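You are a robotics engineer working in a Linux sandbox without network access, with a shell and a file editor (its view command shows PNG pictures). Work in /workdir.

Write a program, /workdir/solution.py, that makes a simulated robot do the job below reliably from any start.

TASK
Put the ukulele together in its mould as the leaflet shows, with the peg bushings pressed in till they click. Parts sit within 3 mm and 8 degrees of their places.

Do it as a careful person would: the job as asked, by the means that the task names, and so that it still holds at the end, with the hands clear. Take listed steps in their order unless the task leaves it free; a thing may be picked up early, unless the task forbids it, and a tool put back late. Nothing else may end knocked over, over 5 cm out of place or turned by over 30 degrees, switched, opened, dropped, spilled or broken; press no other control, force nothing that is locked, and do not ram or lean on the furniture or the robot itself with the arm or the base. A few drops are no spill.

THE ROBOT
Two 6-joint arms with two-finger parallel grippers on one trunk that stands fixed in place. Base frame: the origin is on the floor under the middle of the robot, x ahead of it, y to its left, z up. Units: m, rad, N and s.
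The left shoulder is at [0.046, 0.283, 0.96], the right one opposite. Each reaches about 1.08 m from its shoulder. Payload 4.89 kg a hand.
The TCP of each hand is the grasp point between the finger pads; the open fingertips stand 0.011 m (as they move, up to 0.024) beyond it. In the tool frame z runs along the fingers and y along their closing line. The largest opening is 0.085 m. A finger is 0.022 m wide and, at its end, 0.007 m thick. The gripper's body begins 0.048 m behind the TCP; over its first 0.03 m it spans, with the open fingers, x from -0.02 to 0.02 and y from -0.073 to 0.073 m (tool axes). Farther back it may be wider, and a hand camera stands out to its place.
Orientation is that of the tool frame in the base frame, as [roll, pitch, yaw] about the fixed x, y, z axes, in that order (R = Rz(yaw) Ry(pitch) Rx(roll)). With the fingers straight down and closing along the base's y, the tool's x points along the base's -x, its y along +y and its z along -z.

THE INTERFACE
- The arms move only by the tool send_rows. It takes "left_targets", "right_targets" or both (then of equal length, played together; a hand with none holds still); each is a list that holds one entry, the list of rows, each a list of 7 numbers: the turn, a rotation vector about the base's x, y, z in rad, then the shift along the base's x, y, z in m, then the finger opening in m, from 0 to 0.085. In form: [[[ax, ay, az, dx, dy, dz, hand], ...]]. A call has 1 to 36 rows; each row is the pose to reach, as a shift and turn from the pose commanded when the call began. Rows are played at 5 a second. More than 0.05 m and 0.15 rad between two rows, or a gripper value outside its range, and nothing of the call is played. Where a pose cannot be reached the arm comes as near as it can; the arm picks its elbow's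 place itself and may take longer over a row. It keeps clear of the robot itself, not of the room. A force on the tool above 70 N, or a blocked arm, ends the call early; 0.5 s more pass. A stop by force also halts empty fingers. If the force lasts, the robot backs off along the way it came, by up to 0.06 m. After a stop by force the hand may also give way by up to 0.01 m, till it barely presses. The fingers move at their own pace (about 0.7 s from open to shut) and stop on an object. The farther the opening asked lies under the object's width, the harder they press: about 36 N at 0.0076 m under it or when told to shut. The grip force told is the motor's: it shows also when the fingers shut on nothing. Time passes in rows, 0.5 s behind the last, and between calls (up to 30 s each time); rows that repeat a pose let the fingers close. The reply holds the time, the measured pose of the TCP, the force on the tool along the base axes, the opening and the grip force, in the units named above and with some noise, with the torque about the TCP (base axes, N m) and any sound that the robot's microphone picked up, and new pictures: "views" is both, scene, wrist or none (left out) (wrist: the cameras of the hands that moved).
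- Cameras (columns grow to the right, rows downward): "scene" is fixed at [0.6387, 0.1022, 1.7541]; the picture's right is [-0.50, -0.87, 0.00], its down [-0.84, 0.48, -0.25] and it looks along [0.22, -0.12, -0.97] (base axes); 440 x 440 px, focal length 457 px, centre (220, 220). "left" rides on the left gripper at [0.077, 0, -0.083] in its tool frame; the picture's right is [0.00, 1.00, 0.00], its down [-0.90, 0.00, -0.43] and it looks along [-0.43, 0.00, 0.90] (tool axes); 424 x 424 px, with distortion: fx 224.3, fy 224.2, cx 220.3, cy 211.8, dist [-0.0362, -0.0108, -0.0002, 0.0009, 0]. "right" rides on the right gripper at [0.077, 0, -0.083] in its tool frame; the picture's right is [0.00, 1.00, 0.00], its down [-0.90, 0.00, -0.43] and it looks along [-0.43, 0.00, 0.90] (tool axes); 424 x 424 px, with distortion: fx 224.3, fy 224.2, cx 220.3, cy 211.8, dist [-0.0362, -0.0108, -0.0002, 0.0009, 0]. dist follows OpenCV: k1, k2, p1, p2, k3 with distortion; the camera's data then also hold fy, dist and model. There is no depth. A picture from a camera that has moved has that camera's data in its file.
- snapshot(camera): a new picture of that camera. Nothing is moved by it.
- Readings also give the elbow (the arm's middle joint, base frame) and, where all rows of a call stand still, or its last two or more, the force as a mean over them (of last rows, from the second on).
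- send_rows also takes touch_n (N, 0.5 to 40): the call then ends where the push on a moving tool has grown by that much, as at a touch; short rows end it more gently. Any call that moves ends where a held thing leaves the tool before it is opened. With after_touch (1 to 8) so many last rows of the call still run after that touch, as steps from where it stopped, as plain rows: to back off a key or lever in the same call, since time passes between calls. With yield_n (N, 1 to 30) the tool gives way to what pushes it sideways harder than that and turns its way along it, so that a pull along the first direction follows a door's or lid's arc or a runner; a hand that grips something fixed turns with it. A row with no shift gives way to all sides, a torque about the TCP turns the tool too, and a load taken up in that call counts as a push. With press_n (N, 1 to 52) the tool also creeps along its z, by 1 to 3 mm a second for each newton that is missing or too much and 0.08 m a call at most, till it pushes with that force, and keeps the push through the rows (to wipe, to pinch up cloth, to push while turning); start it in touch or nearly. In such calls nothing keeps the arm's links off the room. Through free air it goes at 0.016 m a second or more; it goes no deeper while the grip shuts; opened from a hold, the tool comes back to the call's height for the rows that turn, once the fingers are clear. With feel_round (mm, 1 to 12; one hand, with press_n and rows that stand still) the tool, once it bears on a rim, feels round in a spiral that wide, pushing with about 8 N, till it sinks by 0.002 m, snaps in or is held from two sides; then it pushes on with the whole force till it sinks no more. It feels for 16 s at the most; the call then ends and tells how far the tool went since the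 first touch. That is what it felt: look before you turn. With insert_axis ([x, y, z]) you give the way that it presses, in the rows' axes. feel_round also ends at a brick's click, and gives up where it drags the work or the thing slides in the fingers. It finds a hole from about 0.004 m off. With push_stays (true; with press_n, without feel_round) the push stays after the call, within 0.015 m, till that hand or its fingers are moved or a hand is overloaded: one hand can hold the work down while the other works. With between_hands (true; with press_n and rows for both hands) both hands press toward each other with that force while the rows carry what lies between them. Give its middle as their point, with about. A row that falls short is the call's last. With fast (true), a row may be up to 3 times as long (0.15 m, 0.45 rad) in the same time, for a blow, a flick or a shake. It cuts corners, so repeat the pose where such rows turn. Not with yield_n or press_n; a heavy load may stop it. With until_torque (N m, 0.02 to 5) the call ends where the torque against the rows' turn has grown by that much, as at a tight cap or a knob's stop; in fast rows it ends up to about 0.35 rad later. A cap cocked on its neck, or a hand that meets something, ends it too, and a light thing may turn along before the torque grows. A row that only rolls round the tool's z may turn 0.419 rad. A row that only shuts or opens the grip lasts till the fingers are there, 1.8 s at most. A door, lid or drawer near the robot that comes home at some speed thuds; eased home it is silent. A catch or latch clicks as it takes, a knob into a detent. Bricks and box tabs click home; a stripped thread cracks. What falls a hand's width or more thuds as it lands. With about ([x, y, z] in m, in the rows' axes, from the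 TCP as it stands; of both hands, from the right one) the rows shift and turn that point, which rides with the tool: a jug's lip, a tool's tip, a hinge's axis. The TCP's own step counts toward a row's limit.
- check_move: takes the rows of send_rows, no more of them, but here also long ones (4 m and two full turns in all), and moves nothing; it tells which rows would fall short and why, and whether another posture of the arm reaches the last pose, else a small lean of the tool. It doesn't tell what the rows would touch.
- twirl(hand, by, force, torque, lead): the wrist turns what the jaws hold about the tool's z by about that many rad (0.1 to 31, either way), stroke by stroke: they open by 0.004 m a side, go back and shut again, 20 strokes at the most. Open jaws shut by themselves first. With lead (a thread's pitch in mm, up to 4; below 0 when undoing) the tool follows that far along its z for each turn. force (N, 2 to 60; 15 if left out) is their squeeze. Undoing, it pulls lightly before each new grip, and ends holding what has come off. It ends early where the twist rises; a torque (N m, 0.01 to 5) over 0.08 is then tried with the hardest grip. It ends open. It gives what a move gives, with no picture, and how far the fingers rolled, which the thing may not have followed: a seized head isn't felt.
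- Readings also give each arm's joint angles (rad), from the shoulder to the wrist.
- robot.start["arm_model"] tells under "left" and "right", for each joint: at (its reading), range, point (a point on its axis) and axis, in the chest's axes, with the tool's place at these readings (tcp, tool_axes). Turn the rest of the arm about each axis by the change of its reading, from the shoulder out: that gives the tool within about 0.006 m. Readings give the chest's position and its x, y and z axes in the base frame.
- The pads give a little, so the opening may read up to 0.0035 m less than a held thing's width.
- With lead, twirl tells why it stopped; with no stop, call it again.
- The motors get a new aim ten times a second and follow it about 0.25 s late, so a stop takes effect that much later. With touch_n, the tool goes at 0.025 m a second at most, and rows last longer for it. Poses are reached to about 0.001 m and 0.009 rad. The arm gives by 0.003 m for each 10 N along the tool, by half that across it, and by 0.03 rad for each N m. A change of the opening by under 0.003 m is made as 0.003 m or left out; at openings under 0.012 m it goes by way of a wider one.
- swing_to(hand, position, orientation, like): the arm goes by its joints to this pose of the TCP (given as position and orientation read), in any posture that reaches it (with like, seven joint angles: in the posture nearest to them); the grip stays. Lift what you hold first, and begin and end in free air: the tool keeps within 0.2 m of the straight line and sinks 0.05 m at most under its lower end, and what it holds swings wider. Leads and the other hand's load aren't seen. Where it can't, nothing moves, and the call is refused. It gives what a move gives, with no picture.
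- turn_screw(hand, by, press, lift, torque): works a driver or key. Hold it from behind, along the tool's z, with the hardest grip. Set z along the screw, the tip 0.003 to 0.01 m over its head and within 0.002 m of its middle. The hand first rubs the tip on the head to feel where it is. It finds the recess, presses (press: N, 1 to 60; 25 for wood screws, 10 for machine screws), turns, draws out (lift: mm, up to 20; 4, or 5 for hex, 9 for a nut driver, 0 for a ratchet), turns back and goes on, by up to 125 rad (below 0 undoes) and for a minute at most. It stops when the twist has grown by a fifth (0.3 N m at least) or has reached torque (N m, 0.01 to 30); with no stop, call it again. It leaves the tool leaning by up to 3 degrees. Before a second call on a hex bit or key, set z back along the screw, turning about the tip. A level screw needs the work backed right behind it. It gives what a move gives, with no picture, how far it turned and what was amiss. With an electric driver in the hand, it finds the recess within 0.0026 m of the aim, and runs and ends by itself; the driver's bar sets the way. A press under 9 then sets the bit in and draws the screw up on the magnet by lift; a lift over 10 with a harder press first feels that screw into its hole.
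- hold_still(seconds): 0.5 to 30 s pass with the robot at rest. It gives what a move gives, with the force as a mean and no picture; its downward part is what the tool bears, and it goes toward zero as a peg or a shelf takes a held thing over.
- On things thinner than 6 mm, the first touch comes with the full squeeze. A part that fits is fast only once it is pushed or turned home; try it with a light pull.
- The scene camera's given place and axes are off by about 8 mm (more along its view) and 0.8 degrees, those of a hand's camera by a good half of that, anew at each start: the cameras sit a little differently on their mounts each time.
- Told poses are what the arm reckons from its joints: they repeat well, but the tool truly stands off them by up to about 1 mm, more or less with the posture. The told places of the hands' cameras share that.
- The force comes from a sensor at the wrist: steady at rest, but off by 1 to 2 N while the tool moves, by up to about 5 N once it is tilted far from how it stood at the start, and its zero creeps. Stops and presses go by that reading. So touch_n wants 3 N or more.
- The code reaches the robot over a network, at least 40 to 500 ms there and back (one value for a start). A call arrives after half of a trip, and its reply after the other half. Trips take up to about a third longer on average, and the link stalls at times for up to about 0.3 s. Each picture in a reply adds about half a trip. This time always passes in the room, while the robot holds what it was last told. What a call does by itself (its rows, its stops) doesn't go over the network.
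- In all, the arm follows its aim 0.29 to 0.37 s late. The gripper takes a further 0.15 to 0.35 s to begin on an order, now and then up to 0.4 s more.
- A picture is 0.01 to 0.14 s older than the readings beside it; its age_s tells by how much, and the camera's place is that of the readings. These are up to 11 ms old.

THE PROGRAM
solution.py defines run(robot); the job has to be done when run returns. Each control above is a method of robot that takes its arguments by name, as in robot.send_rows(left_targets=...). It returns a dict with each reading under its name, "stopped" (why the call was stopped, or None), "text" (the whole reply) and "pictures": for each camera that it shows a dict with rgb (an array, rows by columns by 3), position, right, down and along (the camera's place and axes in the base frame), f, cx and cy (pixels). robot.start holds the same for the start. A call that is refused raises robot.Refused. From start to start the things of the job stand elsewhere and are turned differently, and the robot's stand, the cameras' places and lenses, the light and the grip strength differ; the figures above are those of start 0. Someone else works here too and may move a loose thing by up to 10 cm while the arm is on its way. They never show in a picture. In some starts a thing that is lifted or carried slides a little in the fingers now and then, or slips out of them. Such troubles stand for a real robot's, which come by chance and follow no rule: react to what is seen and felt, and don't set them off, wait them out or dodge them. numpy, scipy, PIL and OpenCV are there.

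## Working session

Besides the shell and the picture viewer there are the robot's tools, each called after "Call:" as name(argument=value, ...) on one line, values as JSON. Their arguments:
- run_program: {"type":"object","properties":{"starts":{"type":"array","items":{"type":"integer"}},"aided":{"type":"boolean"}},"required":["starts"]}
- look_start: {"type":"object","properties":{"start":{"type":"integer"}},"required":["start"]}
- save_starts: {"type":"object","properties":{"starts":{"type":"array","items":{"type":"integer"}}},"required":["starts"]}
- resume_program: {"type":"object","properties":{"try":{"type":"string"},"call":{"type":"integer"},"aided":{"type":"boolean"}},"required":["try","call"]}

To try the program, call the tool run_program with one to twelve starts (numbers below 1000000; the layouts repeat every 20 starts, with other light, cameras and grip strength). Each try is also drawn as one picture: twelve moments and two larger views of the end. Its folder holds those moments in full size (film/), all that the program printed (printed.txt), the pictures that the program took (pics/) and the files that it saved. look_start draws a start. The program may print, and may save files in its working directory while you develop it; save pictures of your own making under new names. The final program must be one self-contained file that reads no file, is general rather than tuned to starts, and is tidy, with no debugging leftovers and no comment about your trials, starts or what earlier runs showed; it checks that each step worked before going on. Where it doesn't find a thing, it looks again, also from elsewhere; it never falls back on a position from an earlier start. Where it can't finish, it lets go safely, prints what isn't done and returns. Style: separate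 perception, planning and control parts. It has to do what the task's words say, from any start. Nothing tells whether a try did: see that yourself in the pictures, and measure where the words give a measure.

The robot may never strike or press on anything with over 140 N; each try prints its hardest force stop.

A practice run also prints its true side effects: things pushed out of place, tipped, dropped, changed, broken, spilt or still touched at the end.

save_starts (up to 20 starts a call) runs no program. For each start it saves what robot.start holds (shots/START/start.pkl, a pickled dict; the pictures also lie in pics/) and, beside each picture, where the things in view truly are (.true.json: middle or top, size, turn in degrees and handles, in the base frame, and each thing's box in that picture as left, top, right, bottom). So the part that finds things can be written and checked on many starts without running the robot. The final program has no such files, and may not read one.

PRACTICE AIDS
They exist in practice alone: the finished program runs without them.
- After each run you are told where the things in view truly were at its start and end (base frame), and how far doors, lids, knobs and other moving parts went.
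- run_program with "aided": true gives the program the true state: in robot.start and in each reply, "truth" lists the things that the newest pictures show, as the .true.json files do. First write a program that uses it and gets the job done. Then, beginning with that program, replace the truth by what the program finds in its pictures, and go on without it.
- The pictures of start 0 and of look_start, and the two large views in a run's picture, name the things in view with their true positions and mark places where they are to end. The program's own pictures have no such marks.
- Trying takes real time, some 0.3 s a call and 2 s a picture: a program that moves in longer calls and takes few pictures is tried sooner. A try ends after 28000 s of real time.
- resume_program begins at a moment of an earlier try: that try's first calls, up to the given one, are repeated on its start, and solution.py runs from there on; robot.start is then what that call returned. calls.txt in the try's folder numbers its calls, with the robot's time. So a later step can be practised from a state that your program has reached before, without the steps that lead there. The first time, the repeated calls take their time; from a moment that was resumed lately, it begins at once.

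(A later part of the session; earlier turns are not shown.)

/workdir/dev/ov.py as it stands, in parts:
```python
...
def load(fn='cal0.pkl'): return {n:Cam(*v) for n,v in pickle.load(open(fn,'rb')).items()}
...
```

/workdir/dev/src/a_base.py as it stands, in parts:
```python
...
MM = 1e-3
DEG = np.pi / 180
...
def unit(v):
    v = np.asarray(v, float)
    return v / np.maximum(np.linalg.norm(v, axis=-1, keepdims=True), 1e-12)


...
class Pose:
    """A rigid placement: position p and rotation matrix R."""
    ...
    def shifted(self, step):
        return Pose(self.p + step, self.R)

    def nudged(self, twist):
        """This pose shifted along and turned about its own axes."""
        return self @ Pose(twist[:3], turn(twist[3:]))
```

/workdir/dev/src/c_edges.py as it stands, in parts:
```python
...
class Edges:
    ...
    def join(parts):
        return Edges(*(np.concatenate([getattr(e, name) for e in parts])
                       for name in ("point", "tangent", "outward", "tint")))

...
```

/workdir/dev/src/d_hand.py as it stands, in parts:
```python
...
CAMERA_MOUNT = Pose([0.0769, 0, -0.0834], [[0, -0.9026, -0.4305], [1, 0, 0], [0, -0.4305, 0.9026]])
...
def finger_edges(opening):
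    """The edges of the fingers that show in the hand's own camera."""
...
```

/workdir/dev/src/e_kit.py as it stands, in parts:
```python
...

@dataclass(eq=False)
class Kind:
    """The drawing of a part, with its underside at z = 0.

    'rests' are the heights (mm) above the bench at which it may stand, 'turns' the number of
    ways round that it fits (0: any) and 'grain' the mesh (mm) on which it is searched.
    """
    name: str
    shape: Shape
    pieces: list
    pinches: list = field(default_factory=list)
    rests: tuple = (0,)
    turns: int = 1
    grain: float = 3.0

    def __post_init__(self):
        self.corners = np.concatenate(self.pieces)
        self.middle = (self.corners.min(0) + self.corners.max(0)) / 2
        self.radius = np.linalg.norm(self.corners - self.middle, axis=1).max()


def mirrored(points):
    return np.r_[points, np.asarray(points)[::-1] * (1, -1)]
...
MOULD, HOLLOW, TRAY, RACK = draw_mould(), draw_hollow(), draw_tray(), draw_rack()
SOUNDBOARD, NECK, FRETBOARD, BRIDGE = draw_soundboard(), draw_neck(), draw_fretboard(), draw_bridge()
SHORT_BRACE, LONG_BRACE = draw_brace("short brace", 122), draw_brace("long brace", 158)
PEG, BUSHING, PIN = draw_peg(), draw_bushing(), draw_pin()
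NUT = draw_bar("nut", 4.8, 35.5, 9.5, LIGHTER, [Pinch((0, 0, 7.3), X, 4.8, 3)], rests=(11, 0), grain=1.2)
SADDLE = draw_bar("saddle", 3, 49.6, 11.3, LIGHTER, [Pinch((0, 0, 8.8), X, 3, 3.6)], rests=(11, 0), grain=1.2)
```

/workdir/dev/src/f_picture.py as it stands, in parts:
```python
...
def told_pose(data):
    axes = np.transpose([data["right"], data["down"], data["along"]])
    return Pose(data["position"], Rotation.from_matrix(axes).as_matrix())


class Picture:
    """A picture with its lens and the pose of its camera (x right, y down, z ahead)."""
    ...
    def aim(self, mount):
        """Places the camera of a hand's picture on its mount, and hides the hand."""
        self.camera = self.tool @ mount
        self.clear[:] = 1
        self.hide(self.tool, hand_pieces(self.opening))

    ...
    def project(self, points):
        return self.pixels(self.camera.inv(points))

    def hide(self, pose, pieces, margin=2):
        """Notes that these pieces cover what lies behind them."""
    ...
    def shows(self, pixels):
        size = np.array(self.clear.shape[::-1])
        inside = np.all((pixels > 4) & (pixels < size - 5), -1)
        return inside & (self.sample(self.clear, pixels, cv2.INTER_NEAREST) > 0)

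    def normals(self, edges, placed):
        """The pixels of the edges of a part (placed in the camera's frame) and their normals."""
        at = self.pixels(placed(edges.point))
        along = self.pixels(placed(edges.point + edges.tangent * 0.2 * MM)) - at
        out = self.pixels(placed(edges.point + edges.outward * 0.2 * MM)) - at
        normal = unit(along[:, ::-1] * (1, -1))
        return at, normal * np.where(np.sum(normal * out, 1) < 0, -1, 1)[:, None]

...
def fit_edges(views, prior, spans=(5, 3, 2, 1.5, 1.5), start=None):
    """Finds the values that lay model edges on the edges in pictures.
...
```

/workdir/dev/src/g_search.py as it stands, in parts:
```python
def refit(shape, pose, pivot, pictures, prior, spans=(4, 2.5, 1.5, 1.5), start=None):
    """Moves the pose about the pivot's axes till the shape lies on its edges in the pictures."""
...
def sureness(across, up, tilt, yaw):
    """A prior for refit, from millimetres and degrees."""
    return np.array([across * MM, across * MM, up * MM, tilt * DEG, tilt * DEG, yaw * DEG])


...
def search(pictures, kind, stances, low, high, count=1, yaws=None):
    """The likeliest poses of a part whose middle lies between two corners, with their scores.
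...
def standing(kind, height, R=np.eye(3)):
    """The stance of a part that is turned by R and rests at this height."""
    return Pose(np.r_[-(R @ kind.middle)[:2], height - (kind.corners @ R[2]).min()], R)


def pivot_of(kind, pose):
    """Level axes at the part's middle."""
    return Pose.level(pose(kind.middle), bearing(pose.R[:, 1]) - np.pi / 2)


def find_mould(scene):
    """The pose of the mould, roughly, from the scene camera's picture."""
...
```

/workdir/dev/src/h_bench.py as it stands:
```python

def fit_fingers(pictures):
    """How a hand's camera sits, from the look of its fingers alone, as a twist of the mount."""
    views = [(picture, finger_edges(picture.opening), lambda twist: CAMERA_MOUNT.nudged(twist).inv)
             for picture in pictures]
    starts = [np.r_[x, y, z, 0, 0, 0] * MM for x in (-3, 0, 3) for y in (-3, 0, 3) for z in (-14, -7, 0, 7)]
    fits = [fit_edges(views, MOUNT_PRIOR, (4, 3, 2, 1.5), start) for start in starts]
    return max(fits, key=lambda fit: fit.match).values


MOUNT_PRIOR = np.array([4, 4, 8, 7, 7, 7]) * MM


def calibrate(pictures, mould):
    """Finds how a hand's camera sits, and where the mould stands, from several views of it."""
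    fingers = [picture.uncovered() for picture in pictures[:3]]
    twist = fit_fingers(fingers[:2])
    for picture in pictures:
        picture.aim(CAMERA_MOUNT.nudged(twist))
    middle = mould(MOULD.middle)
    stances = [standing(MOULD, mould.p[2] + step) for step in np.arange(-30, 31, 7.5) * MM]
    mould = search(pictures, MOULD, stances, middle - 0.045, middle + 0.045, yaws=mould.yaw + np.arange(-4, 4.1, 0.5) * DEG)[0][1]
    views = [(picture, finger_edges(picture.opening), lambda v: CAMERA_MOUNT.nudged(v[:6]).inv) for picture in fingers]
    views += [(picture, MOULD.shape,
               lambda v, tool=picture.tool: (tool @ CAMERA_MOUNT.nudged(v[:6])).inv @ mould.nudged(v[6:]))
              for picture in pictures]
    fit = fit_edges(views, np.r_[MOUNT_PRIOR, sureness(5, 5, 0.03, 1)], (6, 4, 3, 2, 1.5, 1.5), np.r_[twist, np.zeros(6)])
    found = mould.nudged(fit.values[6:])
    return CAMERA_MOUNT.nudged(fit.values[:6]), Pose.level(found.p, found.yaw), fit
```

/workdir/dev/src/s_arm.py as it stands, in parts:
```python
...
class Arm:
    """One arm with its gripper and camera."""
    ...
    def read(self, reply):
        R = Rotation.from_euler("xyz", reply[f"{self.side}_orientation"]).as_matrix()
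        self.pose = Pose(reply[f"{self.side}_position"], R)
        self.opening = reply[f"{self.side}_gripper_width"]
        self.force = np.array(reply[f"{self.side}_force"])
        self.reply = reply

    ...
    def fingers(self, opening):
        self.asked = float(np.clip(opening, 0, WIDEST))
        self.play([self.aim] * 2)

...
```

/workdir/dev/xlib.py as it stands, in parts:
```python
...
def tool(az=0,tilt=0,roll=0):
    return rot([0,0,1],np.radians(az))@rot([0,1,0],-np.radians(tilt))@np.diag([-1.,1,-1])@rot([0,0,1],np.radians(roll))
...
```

Call:
run_program(starts=[22,34,27,31,39,37])

```text
start 22: the program ran to its end; ended at 36 s after 20 calls; force stops 0; side effects: none; picture: runs/011_start22/film.png
truly, at the start (base frame, m): short brace middle [1.008, 0.144, 0.746], turned -3.0 degrees; long brace middle [1.072, 0.089, 0.754], turned 8.0 degrees; soundboard middle [0.752, 0.24, 0.756], turned -94.0 degrees; ukulele neck middle [0.885, 0.194, 0.768], turned -90.0 degrees; fretboard middle [0.703, -0.128, 0.754], turned -87.0 degrees; bridge middle [0.702, 0.05, 0.744], turned -17.0 degrees; tuning peg middle [0.813, 0.055, 0.769], turned -90.0 degrees; bridge pin middle [0.777, 0.06, 0.759], turned -90.0 degrees; tuning peg middle [0.813, 0.013, 0.769], turned -90.0 degrees; tuning peg middle [0.813, -0.029, 0.769], turned -90.0 degrees; tuning peg middle [0.813, -0.071, 0.769], turned -90.0 degrees; string nut middle [0.777, -0.115, 0.756], turned 0.0 degrees; saddle middle [0.777, -0.2, 0.756], turned 0.0 degrees; peg bushing middle [0.806, -0.11, 0.759], turned -84.0 degrees; peg bushing middle [0.806, -0.157, 0.759], turned -111.0 degrees; peg bushing middle [0.817, -0.201, 0.759], turned -93.0 degrees
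truly, at the end (base frame, m): short brace middle [1.008, 0.144, 0.746], turned -3.0 degrees; long brace middle [1.072, 0.089, 0.754], turned 8.0 degrees; soundboard middle [0.752, 0.24, 0.756], turned -94.0 degrees; ukulele neck middle [0.885, 0.194, 0.768], turned -90.0 degrees; fretboard middle [0.703, -0.128, 0.754], turned -87.0 degrees; bridge middle [0.702, 0.05, 0.744], turned -17.0 degrees; tuning peg middle [0.813, 0.055, 0.769], turned -90.0 degrees; bridge pin middle [0.777, 0.06, 0.759], turned -90.0 degrees; tuning peg middle [0.813, 0.013, 0.769], turned -90.0 degrees; bridge pin middle [0.777, 0.026, 0.759], turned -90.0 degrees; tuning peg middle [0.813, -0.029, 0.769], turned -90.0 degrees; bridge pin middle [0.777, -0.008, 0.759], turned -90.0 degrees; tuning peg middle [0.813, -0.071, 0.769], turned -90.0 degrees; bridge pin middle [0.777, -0.042, 0.759], turned -90.0 degrees; string nut middle [0.777, -0.115, 0.756], turned 0.0 degrees; saddle middle [0.777, -0.2, 0.756], turned 0.0 degrees
read # NOTES (deadline 05
left -280 -190 10 6.6
left -270 10 10 8.9
left -125 60 10 11.1
left 30 0 10 13.4
left -70 -200 10 15.8
[-1.5  -1.89  8.41  2.37  7.96  4.66] [960.59  -4.22 739.74] -89.99674496793286 0.9858267716535433 [0.07 0.11 0.06 1.31 0.68 0.39 0.13 0.15 0.12 0.52 0.47 0.3 ]
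right 190 -190 10 26.2
right 175 10 10 28.5
right 55 -10 10 30.4
right 50 -215 10 32.7
[  1.9    5.49  -1.9    2.19 -10.13  -2.89] [959.96  -5.17 739.45] -90.07192270849828 0.9968152866242038 [0.07 0.12 0.06 1.32 0.54 0.47 0.09 0.2  0.11 0.51 0.49 0.66]

start 34: the program ran to its end; ended at 43 s after 20 calls; force stops 0; side effects: none; picture: runs/011_start34/film.png
truly, at the start (base frame, m): short brace middle [1.009, 0.115, 0.743], turned 2.0 degrees; long brace middle [1.072, 0.14, 0.754], turned -4.0 degrees; soundboard middle [0.757, 0.241, 0.756], turned -90.0 degrees; ukulele neck middle [0.885, 0.194, 0.768], turned -90.0 degrees; fretboard middle [0.701, -0.131, 0.754], turned -90.0 degrees; bridge middle [0.683, 0.065, 0.744], turned 27.0 degrees; tuning peg middle [0.813, 0.055, 0.769], turned -90.0 degrees; tuning peg middle [0.813, 0.013, 0.769], turned -90.0 degrees; tuning peg middle [0.813, -0.029, 0.769], turned -90.0 degrees; tuning peg middle [0.813, -0.071, 0.769], turned -90.0 degrees; string nut middle [0.777, -0.115, 0.756], turned 0.0 degrees; saddle middle [0.777, -0.2, 0.756], turned 0.0 degrees; peg bushing middle [0.808, -0.118, 0.759], turned -101.0 degrees; peg bushing middle [0.821, -0.157, 0.759], turned -81.0 degrees; peg bushing middle [0.813, -0.195, 0.759], turned -90.0 degrees; peg bushing middle [0.813, -0.231, 0.759], turned -90.0 degrees
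truly, at the end (base frame, m): short brace middle [1.009, 0.115, 0.743], turned 2.0 degrees; long brace middle [1.072, 0.14, 0.754], turned -4.0 degrees; soundboard middle [0.757, 0.241, 0.756], turned -90.0 degrees; ukulele neck middle [0.885, 0.194, 0.768], turned -90.0 degrees; fretboard middle [0.701, -0.131, 0.754], turned -90.0 degrees; bridge middle [0.683, 0.065, 0.744], turned 27.0 degrees; tuning peg middle [0.813, 0.055, 0.769], turned -90.0 degrees; bridge pin middle [0.777, 0.06, 0.759], turned -90.0 degrees; tuning peg middle [0.813, 0.013, 0.769], turned -90.0 degrees; bridge pin middle [0.777, 0.026, 0.759], turned -90.0 degrees; tuning peg middle [0.813, -0.029, 0.769], turned -90.0 degrees; bridge pin middle [0.777, -0.008, 0.759], turned -90.0 degrees; tuning peg middle [0.813, -0.071, 0.769], turned -90.0 degrees; bridge pin middle [0.777, -0.042, 0.759], turned -90.0 degrees; string nut middle [0.777, -0.115, 0.756], turned 0.0 degrees; saddle middle [0.777, -0.2, 0.756], turned 0.0 degrees
read # NOTES (deadline 05
left -280 -190 10 6.6
left -270 10 10 9.6
left -125 60 13 12.4
left 30 0 13 15.3
left -70 -200 10 18.3
[ 3.37  2.52 -2.57  2.68 -2.81  4.2 ] [959.44  -4.45 739.71] -90.03290303203104 0.9941775836972343 [0.07 0.13 0.07 1.36 0.55 0.39 0.16 0.16 0.13 0.51 0.47 0.33]
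right 190 -190 10 29.8
right 175 10 10 32.8
right 55 -10 10 35.4
right 50 -215 10 38.5
[ 2.59  1.11 12.34  6.54 -7.07  5.02] [960.49  -4.28 739.05] -90.08404091242622 0.9918433931484503 [0.06 0.1  0.05 1.23 0.51 0.43 0.08 0.18 0.1  0.51 0.48 0.62]

start 27: the program ran to its end; ended at 37 s after 20 calls; force stops 0; side effects: none; picture: runs/011_start27/film.png
truly, at the start (base frame, m): short brace middle [1.011, 0.162, 0.746], turned 5.0 degrees; long brace middle [1.074, 0.122, 0.751], turned -9.0 degrees; soundboard middle [0.752, 0.241, 0.756], turned -92.0 degrees; ukulele neck middle [0.885, 0.194, 0.768], turned -90.0 degrees; fretboard middle [0.701, -0.131, 0.754], turned -90.0 degrees; bridge middle [0.685, 0.051, 0.744], turned 0.0 degrees; tuning peg middle [0.813, 0.055, 0.769], turned -90.0 degrees; tuning peg middle [0.813, 0.013, 0.769], turned -90.0 degrees; tuning peg middle [0.813, -0.029, 0.769], turned -90.0 degrees; tuning peg middle [0.813, -0.071, 0.769], turned -90.0 degrees; string nut middle [0.777, -0.115, 0.756], turned 0.0 degrees; saddle middle [0.777, -0.2, 0.756], turned 0.0 degrees; peg bushing middle [0.813, -0.231, 0.759], turned -90.0 degrees; dome knob middle [0.697, 0.414, 0.749], turned -90.0 degrees; dome knob middle [0.749, 0.414, 0.749], turned -90.0 degrees; green plug middle [0.715, -0.308, 0.746], turned 90.0 degrees
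truly, at the end (base frame, m): short brace middle [1.011, 0.162, 0.746], turned 5.0 degrees; long brace middle [1.074, 0.122, 0.751], turned -9.0 degrees; soundboard middle [0.752, 0.241, 0.756], turned -92.0 degrees; ukulele neck middle [0.885, 0.194, 0.768], turned -90.0 degrees; fretboard middle [0.701, -0.131, 0.754], turned -90.0 degrees; bridge middle [0.685, 0.051, 0.744], turned 0.0 degrees; tuning peg middle [0.813, 0.055, 0.769], turned -90.0 degrees; bridge pin middle [0.777, 0.06, 0.759], turned -90.0 degrees; tuning peg middle [0.813, 0.013, 0.769], turned -90.0 degrees; bridge pin middle [0.777, 0.026, 0.759], turned -90.0 degrees; tuning peg middle [0.813, -0.029, 0.769], turned -90.0 degrees; bridge pin middle [0.777, -0.008, 0.759], turned -90.0 degrees; tuning peg middle [0.813, -0.071, 0.769], turned -90.0 degrees; bridge pin middle [0.777, -0.042, 0.759], turned -90.0 degrees; string nut middle [0.777, -0.115, 0.756], turned 0.0 degrees; saddle middle [0.777, -0.2, 0.756], turned 0.0 degrees
read # NOTES (deadline 05
left -280 -190 10 6.7
left -270 10 10 9.2
left -125 60 13 11.4
left 30 0 13 13.8
left -70 -200 10 16.2
[ -2.86   5.17 -10.63  -6.23  11.79   3.61] [959.22  -2.98 739.55] -89.98161716396497 0.9957805907172996 [0.07 0.15 0.07 1.49 0.55 0.44 0.17 0.18 0.14 0.51 0.47 0.36]
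right 190 -190 10 26.4
right 175 10 10 28.9
right 55 -10 10 31.0
right 50 -215 10 33.5
[-0.96  4.08 12.29 -0.29 -4.9  12.08] [961.33  -5.24 739.94] -90.07215036126277 0.9950819672131147 [0.06 0.09 0.05 1.17 0.53 0.46 0.09 0.18 0.1  0.51 0.48 0.62]

start 31: the program ran to its end; ended at 38 s after 20 calls; force stops 0; side effects: none; picture: runs/011_start31/film.png
truly, at the start (base frame, m): short brace middle [1.023, 0.145, 0.753], turned -6.0 degrees; long brace middle [1.08, 0.134, 0.746], turned -1.0 degrees; soundboard middle [0.757, 0.241, 0.756], turned -90.0 degrees; ukulele neck middle [0.885, 0.194, 0.768], turned -90.0 degrees; fretboard middle [0.701, -0.131, 0.754], turned -90.0 degrees; bridge middle [0.679, 0.044, 0.744], turned 21.0 degrees; tuning peg middle [0.813, 0.055, 0.769], turned -90.0 degrees; bridge pin middle [0.777, 0.06, 0.759], turned -90.0 degrees; tuning peg middle [0.813, 0.013, 0.769], turned -90.0 degrees; bridge pin middle [0.777, 0.026, 0.759], turned -90.0 degrees; tuning peg middle [0.813, -0.029, 0.769], turned -90.0 degrees; bridge pin middle [0.777, -0.008, 0.759], turned -90.0 degrees; tuning peg middle [0.813, -0.071, 0.769], turned -90.0 degrees; bridge pin middle [0.777, -0.042, 0.759], turned -90.0 degrees; string nut middle [0.777, -0.115, 0.756], turned 0.0 degrees; saddle middle [0.777, -0.2, 0.756], turned 0.0 degrees
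truly, at the end (base frame, m): short brace middle [1.023, 0.145, 0.753], turned -6.0 degrees; long brace middle [1.08, 0.134, 0.746], turned -1.0 degrees; soundboard middle [0.757, 0.241, 0.756], turned -90.0 degrees; ukulele neck middle [0.885, 0.194, 0.768], turned -90.0 degrees; fretboard middle [0.701, -0.131, 0.754], turned -90.0 degrees; bridge middle [0.679, 0.044, 0.744], turned 21.0 degrees; tuning peg middle [0.813, 0.055, 0.769], turned -90.0 degrees; bridge pin middle [0.777, 0.06, 0.759], turned -90.0 degrees; tuning peg middle [0.813, 0.013, 0.769], turned -90.0 degrees; bridge pin middle [0.777, 0.026, 0.759], turned -90.0 degrees; tuning peg middle [0.813, -0.029, 0.769], turned -90.0 degrees; bridge pin middle [0.777, -0.008, 0.759], turned -90.0 degrees; tuning peg middle [0.813, -0.071, 0.769], turned -90.0 degrees; bridge pin middle [0.777, -0.042, 0.759], turned -90.0 degrees; string nut middle [0.777, -0.115, 0.756], turned 0.0 degrees; saddle middle [0.777, -0.2, 0.756], turned 0.0 degrees
read # NOTES (deadline 05
left -280 -190 10 6.7
left -270 10 10 9.2
left -125 60 13 11.5
left 30 0 13 13.9
left -70 -200 10 16.4
[ 2.66 -1.09  3.88 -1.67  9.64  4.2 ] [960.47  -3.87 739.66] -89.99999924161538 0.9862595419847329 [0.09 0.12 0.06 1.36 0.76 0.42 0.14 0.16 0.12 0.51 0.47 0.3 ]
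right 190 -190 10 26.8
right 175 10 10 29.3
right 55 -10 10 31.4
right 50 -215 10 34.0
[-0.57  5.5  -1.77 -0.36  4.28  5.37] [959.22  -4.53 739.86] -89.96894106941131 0.993660855784469 [0.07 0.12 0.07 1.33 0.54 0.49 0.1  0.2  0.11 0.52 0.49 0.67]

start 39: the program ran to its end; ended at 42 s after 20 calls; force stops 0; side effects: none; picture: runs/011_start39/film.png
truly, at the start (base frame, m): short brace middle [1.022, 0.173, 0.752], turned -7.0 degrees; long brace middle [1.073, 0.103, 0.752], turned -9.0 degrees; soundboard middle [0.752, 0.242, 0.756], turned -93.0 degrees; ukulele neck middle [0.885, 0.194, 0.768], turned -90.0 degrees; fretboard middle [0.704, -0.129, 0.754], turned -92.0 degrees; bridge middle [0.686, 0.059, 0.744], turned 22.0 degrees; tuning peg middle [0.813, 0.055, 0.769], turned -90.0 degrees; tuning peg middle [0.813, 0.013, 0.769], turned -90.0 degrees; tuning peg middle [0.813, -0.029, 0.769], turned -90.0 degrees; tuning peg middle [0.813, -0.071, 0.769], turned -90.0 degrees; string nut middle [0.777, -0.115, 0.756], turned 0.0 degrees; saddle middle [0.777, -0.2, 0.756], turned 0.0 degrees; peg bushing middle [0.802, -0.119, 0.759], turned -93.0 degrees; peg bushing middle [0.805, -0.162, 0.759], turned -89.0 degrees; peg bushing middle [0.813, -0.196, 0.759], turned -84.0 degrees; peg bushing middle [0.814, -0.224, 0.759], turned -84.0 degrees
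truly, at the end (base frame, m): short brace middle [1.022, 0.173, 0.752], turned -7.0 degrees; long brace middle [1.073, 0.103, 0.752], turned -9.0 degrees; soundboard middle [0.752, 0.242, 0.756], turned -93.0 degrees; ukulele neck middle [0.885, 0.194, 0.768], turned -90.0 degrees; fretboard middle [0.704, -0.129, 0.754], turned -92.0 degrees; bridge middle [0.686, 0.059, 0.744], turned 22.0 degrees; tuning peg middle [0.813, 0.055, 0.769], turned -90.0 degrees; bridge pin middle [0.777, 0.06, 0.759], turned -90.0 degrees; tuning peg middle [0.813, 0.013, 0.769], turned -90.0 degrees; bridge pin middle [0.777, 0.026, 0.759], turned -90.0 degrees; tuning peg middle [0.813, -0.029, 0.769], turned -90.0 degrees; bridge pin middle [0.777, -0.008, 0.759], turned -90.0 degrees; tuning peg middle [0.813, -0.071, 0.769], turned -90.0 degrees; bridge pin middle [0.777, -0.042, 0.759], turned -90.0 degrees; string nut middle [0.777, -0.115, 0.756], turned 0.0 degrees; saddle middle [0.777, -0.2, 0.756], turned 0.0 degrees
read # NOTES (deadline 05
left -280 -190 10 6.7
left -270 10 10 9.7
left -125 60 10 12.5
left 30 0 10 15.2
left -70 -200 10 18.2
[ 1.58  2.48  7.    4.38  3.52 -3.52] [960.54  -3.9  740.35] -89.98673135956842 0.9854368932038835 [0.08 0.12 0.06 1.42 0.75 0.44 0.15 0.16 0.12 0.52 0.47 0.3 ]
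right 190 -190 10 29.1
right 175 10 10 32.0
right 55 -10 10 34.5
right 50 -215 10 37.6
[-1.07 -1.62 -0.85  1.36  7.15 -1.77] [960.34  -4.92 740.03] -90.14853502697278 0.9968652037617555 [0.07 0.12 0.07 1.26 0.53 0.46 0.09 0.19 0.11 0.5  0.49 0.63]

start 37: the program ran to its end; ended at 36 s after 20 calls; force stops 0; side effects: none; picture: runs/011_start37/film.png
truly, at the start (base frame, m): short brace middle [1.001, 0.086, 0.746], turned 0.0 degrees; long brace middle [1.061, 0.094, 0.754], turned -5.0 degrees; soundboard middle [0.757, 0.241, 0.756], turned -90.0 degrees; ukulele neck middle [0.885, 0.194, 0.768], turned -90.0 degrees; fretboard middle [0.701, -0.131, 0.754], turned -90.0 degrees; bridge middle [0.692, 0.047, 0.744], turned -16.0 degrees; tuning peg middle [0.813, 0.055, 0.769], turned -90.0 degrees; bridge pin middle [0.777, 0.06, 0.759], turned -90.0 degrees; tuning peg middle [0.813, 0.013, 0.769], turned -90.0 degrees; bridge pin middle [0.777, 0.026, 0.759], turned -90.0 degrees; tuning peg middle [0.813, -0.029, 0.769], turned -90.0 degrees; bridge pin middle [0.777, -0.008, 0.759], turned -90.0 degrees; tuning peg middle [0.813, -0.071, 0.769], turned -90.0 degrees; bridge pin middle [0.777, -0.042, 0.759], turned -90.0 degrees; string nut middle [0.777, -0.115, 0.756], turned 0.0 degrees; saddle middle [0.777, -0.2, 0.756], turned 0.0 degrees
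truly, at the end (base frame, m): short brace middle [1.001, 0.086, 0.746], turned 0.0 degrees; long brace middle [1.061, 0.094, 0.754], turned -5.0 degrees; soundboard middle [0.757, 0.241, 0.756], turned -90.0 degrees; ukulele neck middle [0.885, 0.194, 0.768], turned -90.0 degrees; fretboard middle [0.701, -0.131, 0.754], turned -90.0 degrees; bridge middle [0.692, 0.047, 0.744], turned -16.0 degrees; tuning peg middle [0.813, 0.055, 0.769], turned -90.0 degrees; bridge pin middle [0.777, 0.06, 0.759], turned -90.0 degrees; tuning peg middle [0.813, 0.013, 0.769], turned -90.0 degrees; bridge pin middle [0.777, 0.026, 0.759], turned -90.0 degrees; tuning peg middle [0.813, -0.029, 0.769], turned -90.0 degrees; bridge pin middle [0.777, -0.008, 0.759], turned -90.0 degrees; tuning peg middle [0.813, -0.071, 0.769], turned -90.0 degrees; bridge pin middle [0.777, -0.042, 0.759], turned -90.0 degrees; string nut middle [0.777, -0.115, 0.756], turned 0.0 degrees; saddle middle [0.777, -0.2, 0.756], turned 0.0 degrees
read # NOTES (deadline 05
left -280 -190 10 6.5
left -270 10 10 8.8
left -125 60 13 10.9
left 30 0 13 13.2
left -70 -200 10 15.5
[ 0.54  1.    8.05 -8.89 -1.98 -6.45] [959.89  -4.92 740.21] -89.98334550813917 0.9857369255150554 [0.08 0.11 0.06 1.39 0.73 0.4  0.15 0.16 0.13 0.52 0.48 0.32]
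right 190 -190 10 25.6
right 175 10 10 27.9
right 55 -10 10 29.9
right 50 -215 10 32.2
[-2.14  1.34 -9.3   4.23 -7.34  4.79] [959.85  -4.02 740.25] -89.99020203302179 0.993920972644377 [0.07 0.11 0.07 1.1  0.54 0.46 0.1  0.18 0.12 0.5  0.49 0.6 ]
```

```bash
cd /workdir; ls runs
```

```text
002_start12
003_start0
004_start0
005_start0
006_start1
007_start1
008_start0
008_start21
008_start42
009_start21
010_start21
011_start22
011_start27
011_start31
011_start34
011_start37
011_start39
```

```bash
cd /workdir/dev
python - <<'E'
s=open('src/h_bench.py').read()
a=s.index('def fit_fingers'); b=s.index('def calibrate')
s=s[:a]+'''MOUNT_PRIOR = np.array([4, 4, 8, 7, 7, 7]) * MM


def fit_fingers(picture):
    """How a hand's camera sits, from the look of its fingers alone, as a twist of the mount."""
    views = [(picture, finger_edges(picture.opening), lambda twist: CAMERA_MOUNT.nudged(twist).inv)]
    sideways = (-7, -3.5, 0, 3.5, 7)
    starts = [np.r_[x, y, z, 0, 0, 0] * MM for x in sideways for y in sideways for z in (-14, -7, 0, 7, 14)]
    fits = [fit_edges(views, MOUNT_PRIOR * (1, 1, 1, 0, 0, 0), (4, 2), start) for start in starts]
    fits = [fit_edges(views, MOUNT_PRIOR, (3, 2, 1.5), fit.values) for fit in sorted(fits, key=lambda f: -f.match)[:8]]
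    return max(fits, key=lambda fit: fit.match).values


'''+s[b:]
s=s.replace('fit_fingers(fingers[:2])','fit_fingers(fingers[0])')
s+='''

@dataclass(eq=False)
class Thing:
    kind: Kind
    pose: Pose


def stances_of(kind, floor):
    return [standing(kind, floor + rest * MM) for rest in kind.rests]


def spot(pictures, kind, stances, low, high, count=1):
    """Up to count parts of a kind between two corners, best first, each as (pose, fit, score)."""
    found = []
    for score, pose in search(pictures, kind, stances, low, high, count + 3):
        if score > 0.2:
            near = sorted(pictures, key=lambda picture: -picture.view_of(pose(kind.middle)))[:3]
            pose, fit = refit(kind.shape, pose, pivot_of(kind, pose), near, sureness(3, 1, 0.3, 5))
            found.append((pose, fit, score))
    return found
'''
open('src/h_bench.py','w').write(s)
s=open('src/f_picture.py').read()
s=s.replace('''    def normals(self''','''    def view_of(self, point):
        """How well a point shows: 0 if not at all, more from near and from above."""
        sight = self.camera.p - point
        return float(self.shows(self.project(point[None]))[0] * unit(sight)[2] ** 2 / np.linalg.norm(sight))

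    def normals(self''')
open('src/f_picture.py','w').write(s)
E
cat >> tk.py <<'E'
def loadrun(name):
    return pickle.load(open(f'/workdir/runs/{name}/log.pkl','rb'))
def surveyset(name):
    """calibrated survey pictures of a run (cached)"""
    start,log=loadrun(name); P={'left':[],'right':[]}; w={s:start[s+'_gripper_width'] for s in P}
    for m,kw,r in log:
        if m=='snapshot':
            s=kw['camera']; tm=Arm(type('r',(),dict(start=start)),s).told_mount; d=r['pictures'][s]; P[s].append(Picture(d,None,told_pose(d)@tm.inv,w[s]))
    fn=f'/workdir/runs/{name}/cal.pkl'
    if not os.path.exists(fn):
        d=start['pictures']['scene']; mould=find_mould(Picture(d,told_pose(d)))[0]; C={}
        for s in P:
            m,mould,fit=calibrate(P[s][:5],mould); C[s]=(m.p,m.R,mould.p,mould.R); print(name,s,fit.values[:6]*1e3,fit.match)
        pickle.dump(C,open(fn,'wb'))
    C=pickle.load(open(fn,'rb')); mould=Pose(*C['left'][2:])
    for s in P:
        for p in P[s]: p.tool=p.tool.shifted(mould.p-C[s][2]); p.aim(Pose(*C[s][:2]))
    return P['left']+P['right'],mould
E
cat > t3.py <<'E'
from tk import *
import time
for name in sys.argv[1:]:
    pics,mould=surveyset(name); print('==',name)
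    for p in pics: p.hide(mould,MOULD.pieces)
    c=mould(np.array([(-400,-320,0),(300,170,0)])*MM); low,high=c.min(0),c.max(0)
    for kind,n in ((SOUNDBOARD,1),(NECK,1),(TRAY,1),(FRETBOARD,1),(RACK,1),(LONG_BRACE,1),(SHORT_BRACE,1),(BRIDGE,1),(SADDLE,1),(NUT,1),(PEG,4),(BUSHING,4),(PIN,4)):
        t=time.time(); F=spot(pics,kind,stances_of(kind,mould.p[2]),low,high,n)
        print(kind.name,round(time.time()-t,1),' | '.join('%s %.0f s%.2f m%.2f'%(np.round(p(kind.middle*[1,1,0])*1e3).astype(int),p.yaw/DEG,s,f.match) for p,f,s in F[:n+2]))
        if kind not in(TRAY,RACK):
            for p,f,s in F[:n]:
                for q in pics: q.hide(p,kind.pieces,0)
E
python t3.py 011_start22 011_start34 011_start27
```

```text
011_start22 left [-1.5  -1.89  8.41  2.39  7.95  4.65] 0.9858267716535433
011_start22 right [  1.9    5.49  -1.9    2.19 -10.13  -2.89] 0.9968152866242038
== 011_start22
soundboard 0.9 [753 240 752] -94 s0.85 m0.98 | [759 240 752] -84 s0.42 m0.33 | [747 241 751] -88 s0.41 m0.44
neck 0.7 [886 195 740] -90 s0.75 m0.83 | [885 169 740] -90 s0.52 m0.31 | [886 188 740] -90 s0.51 m0.38
tray 1.4 [796 -85 740] -90 s0.68 m0.88 | [796 -49 740] -90 s0.53 m0.66 | [ 795 -121  740] -90 s0.51 m0.69
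fretboard 1.6 [ 703 -127  752] -87 s0.69 m0.91 | [ 698 -115  737] -87 s0.48 m0.51 | [ 704 -156  751] -87 s0.48 m0.47
rack 0.4 [1047  115  739] 90 s0.63 m0.57 | [1075  118  737] 98 s0.36 m0.21 | [1036   74  740] 8 s0.32 m0.25
long brace 0.7 [648   0 746] -0 s0.72 m0.84 | [648 -14 746] -0 s0.72 m0.83 | [648 -27 747] -0 s0.72 m0.95
short brace 0.6 [1008  144  740] 177 s0.73 m0.64 | [ 648 -204  747] -1 s0.71 m0.69 | [ 649 -178  747] 0 s0.71 m0.90
bridge 1.6 [703  50 740] -17 s0.56 m0.68 | [707  64 740] -17 s0.38 m0.40 | [699  37 740] -17 s0.35 m0.44
saddle 1.5 [ 778 -200  751] 180 s0.87 m0.65 | [ 710 -302  751] 89 s0.75 m0.46 | [ 777 -189  751] -180 s0.67 m0.50
nut 0.8 [ 778 -115  751] 0 s0.88 m0.68 | [ 701 -302  751] 88 s0.81 m0.56 | [1065  150  749] 9 s0.78 m0.62
tuning peg 1.3 [814  55 744] -0 s0.68 m0.69 | [813  13 744] 0 s0.67 m0.70 | [814 -71 744] -0 s0.66 m0.74 | [814 -29 744] -0 s0.63 m0.66 | [ 805 -230  736] 0 s0.60 m0.44 | [ 818 -200  736] 0 s0.57 m0.45
peg bushing 0.7 [ 805 -231  754] 0 s0.86 m0.96 | [ 807 -110  754] 0 s0.84 m1.00 | [ 818 -200  754] -0 s0.84 m0.86 | [ 806 -157  754] -0 s0.83 m0.97 | [ 935 -278  754] 0 s0.74 m0.25 | [1067   82  739] -0 s0.70 m0.26
bridge pin 0.5 [777  -8 745] 0 s0.81 m0.63 | [778  60 744] 0 s0.80 m0.71 | [778  26 745] 0 s0.80 m0.73 | [778 -42 744] 0 s0.77 m0.66 | [ 995 -282  744] 0 s0.76 m0.25 | [ 809 -109  744] 0 s0.72 m0.00
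011_start34 left [ 3.37  2.51 -2.57  2.68 -2.81  4.2 ] 0.9941775836972343
011_start34 right [ 2.59  1.11 12.34  6.54 -7.07  5.02] 0.9918433931484503
== 011_start34
soundboard 0.8 [757 241 752] -90 s0.87 m1.00 | [757 241 752] -90 s0.44 m1.00 | [757 241 752] -90 s0.39 m1.00
neck 0.6 [885 194 740] -90 s0.78 m0.84 | [885 170 741] -90 s0.51 m0.31 | [884 157 740] -90 s0.50 m0.38
tray 2.4 [794 -85 740] -90 s0.66 m0.74 | [794 -49 739] -90 s0.51 m0.66 | [ 794 -121  740] -90 s0.50 m0.60
fretboard 3.1 [ 700 -130  752] -90 s0.67 m0.90 | [ 701 -108  752] -90 s0.47 m0.49 | [ 700 -151  752] -90 s0.46 m0.56
rack 1.0 [1046  114  740] 90 s0.62 m0.61 | [1034  156  740] -5 s0.34 m0.26 | [1074  115  740] 90 s0.32 m0.19
long brace 1.6 [648 310 747] -0 s0.74 m0.75 | [648 230 747] -0 s0.74 m0.74 | [648 254 747] -0 s0.74 m0.73
short brace 1.2 [648 165 747] -0 s0.73 m0.59 | [647 152 747] -0 s0.71 m0.62 | [648 142 747] -0 s0.70 m0.64
bridge 4.2 [683  65 741] 27 s0.58 m0.66 | [690  50 740] 27 s0.37 m0.39 | [678  74 740] 27 s0.35 m0.49
saddle 2.9 [ 776 -200  751] 180 s0.86 m0.65 | [ 709 -302  751] 89 s0.74 m0.43 | [ 776 -189  751] 180 s0.70 m0.49
nut 1.5 [ 777 -115  751] -0 s0.88 m0.71 | [ 700 -302  751] 87 s0.79 m0.49 | [1067   78  750] 176 s0.78 m0.61
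tuning peg 1.8 [812  13 744] 0 s0.70 m0.74 | [812  55 744] -0 s0.69 m0.74 | [812 -29 744] -2 s0.67 m0.69 | [812 -71 744] -0 s0.64 m0.74 | [ 812 -195  736] 0 s0.59 m0.46 | [ 810 -229  739] -0 s0.57 m0.27
peg bushing 0.9 [ 808 -118  754] -0 s0.85 m0.93 | [ 820 -156  754] -0 s0.81 m0.94 | [ 812 -195  754] -1 s0.77 m0.97 | [ 812 -231  754] 0 s0.71 m0.93 | [ 934 -278  754] -0 s0.71 m0.14 | [1061   80  741] 0 s0.69 m0.23
bridge pin 0.8 [776  60 744] -0 s0.80 m0.72 | [776  26 745] -0 s0.79 m0.65 | [ 994 -281  744] -0 s0.76 m0.21 | [776  -8 745] 1 s0.75 m0.68 | [777 -42 745] 1 s0.73 m0.73 | [ 720 -297  744] -0 s0.65 m0.17
011_start27 left [ -2.86   5.17 -10.63  -6.23  11.79   3.6 ] 0.9957805907172996
011_start27 right [-0.96  4.08 12.29 -0.27 -4.9  12.1 ] 0.9950819672131147
== 011_start27
soundboard 0.9 [751 243 752] -92 s0.87 m1.00 | [751 243 752] -92 s0.42 m1.00 | [751 243 752] -92 s0.39 m0.98
neck 0.9 [884 196 740] -90 s0.76 m0.87 | [884 171 740] -90 s0.52 m0.35 | [883 159 740] -90 s0.51 m0.41
tray 1.9 [794 -84 740] -90 s0.68 m0.80 | [ 794 -120  740] -90 s0.54 m0.67 | [794 -48 740] -90 s0.52 m0.69
fretboard 2.3 [ 700 -129  752] -90 s0.66 m0.91 | [ 701 -107  753] -90 s0.48 m0.52 | [ 700 -150  752] -90 s0.48 m0.57
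rack 0.5 [1046  116  739] 90 s0.62 m0.61 | [1077  115  740] 86 s0.33 m0.17 | [1034  116  740] 90 s0.31 m0.28
long brace 0.9 [647 317 747] -0 s0.74 m0.94 | [647 336 747] -0 s0.74 m0.94 | [647 304 747] -0 s0.74 m0.94
short brace 0.7 [647 175 747] 0 s0.73 m0.90 | [647 163 747] -0 s0.73 m0.90 | [647 151 747] -0 s0.72 m0.91
bridge 2.4 [685  53 740] 0 s0.52 m0.65 | [688  46 751] 1 s0.37 m0.45 | [685  63 741] 0 s0.37 m0.43
saddle 1.9 [ 776 -199  750] -180 s0.87 m0.64 | [ 717 -300  750] 89 s0.74 m0.47 | [ 776 -185  750] -180 s0.67 m0.48
nut 1.1 [ 777 -114  750] 0 s0.88 m0.63 | [1007  207  741] 6 s0.80 m0.59 | [1084  184  740] 172 s0.77 m0.57
tuning peg 1.3 [812 -70 744] -1 s0.66 m0.74 | [812  14 744] -0 s0.66 m0.73 | [812 -28 744] -0 s0.65 m0.72 | [812  56 744] -1 s0.64 m0.76 | [ 810 -225  739] 0 s0.51 m0.24 | [ 820 -200  737] 0 s0.51 m0.40
peg bushing 0.7 [ 817 -163  754] -0 s0.89 m0.90 | [ 805 -126  753] 0 s0.88 m0.88 | [ 821 -200  754] -0 s0.85 m0.93 | [ 812 -230  754] 0 s0.80 m0.94 | [ 933 -276  754] -0 s0.72 m0.16 | [ 744 -303  740] -0 s0.69 m0.17
bridge pin 0.5 [777  -7 744] 0 s0.81 m0.77 | [776 -41 744] -0 s0.80 m0.78 | [777  27 744] 0 s0.79 m0.74 | [777  61 745] 0 s0.78 m0.76 | [ 994 -279  744] -0 s0.75 m0.26 | [ 715 -293  744] 0 s0.64 m0.15
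```

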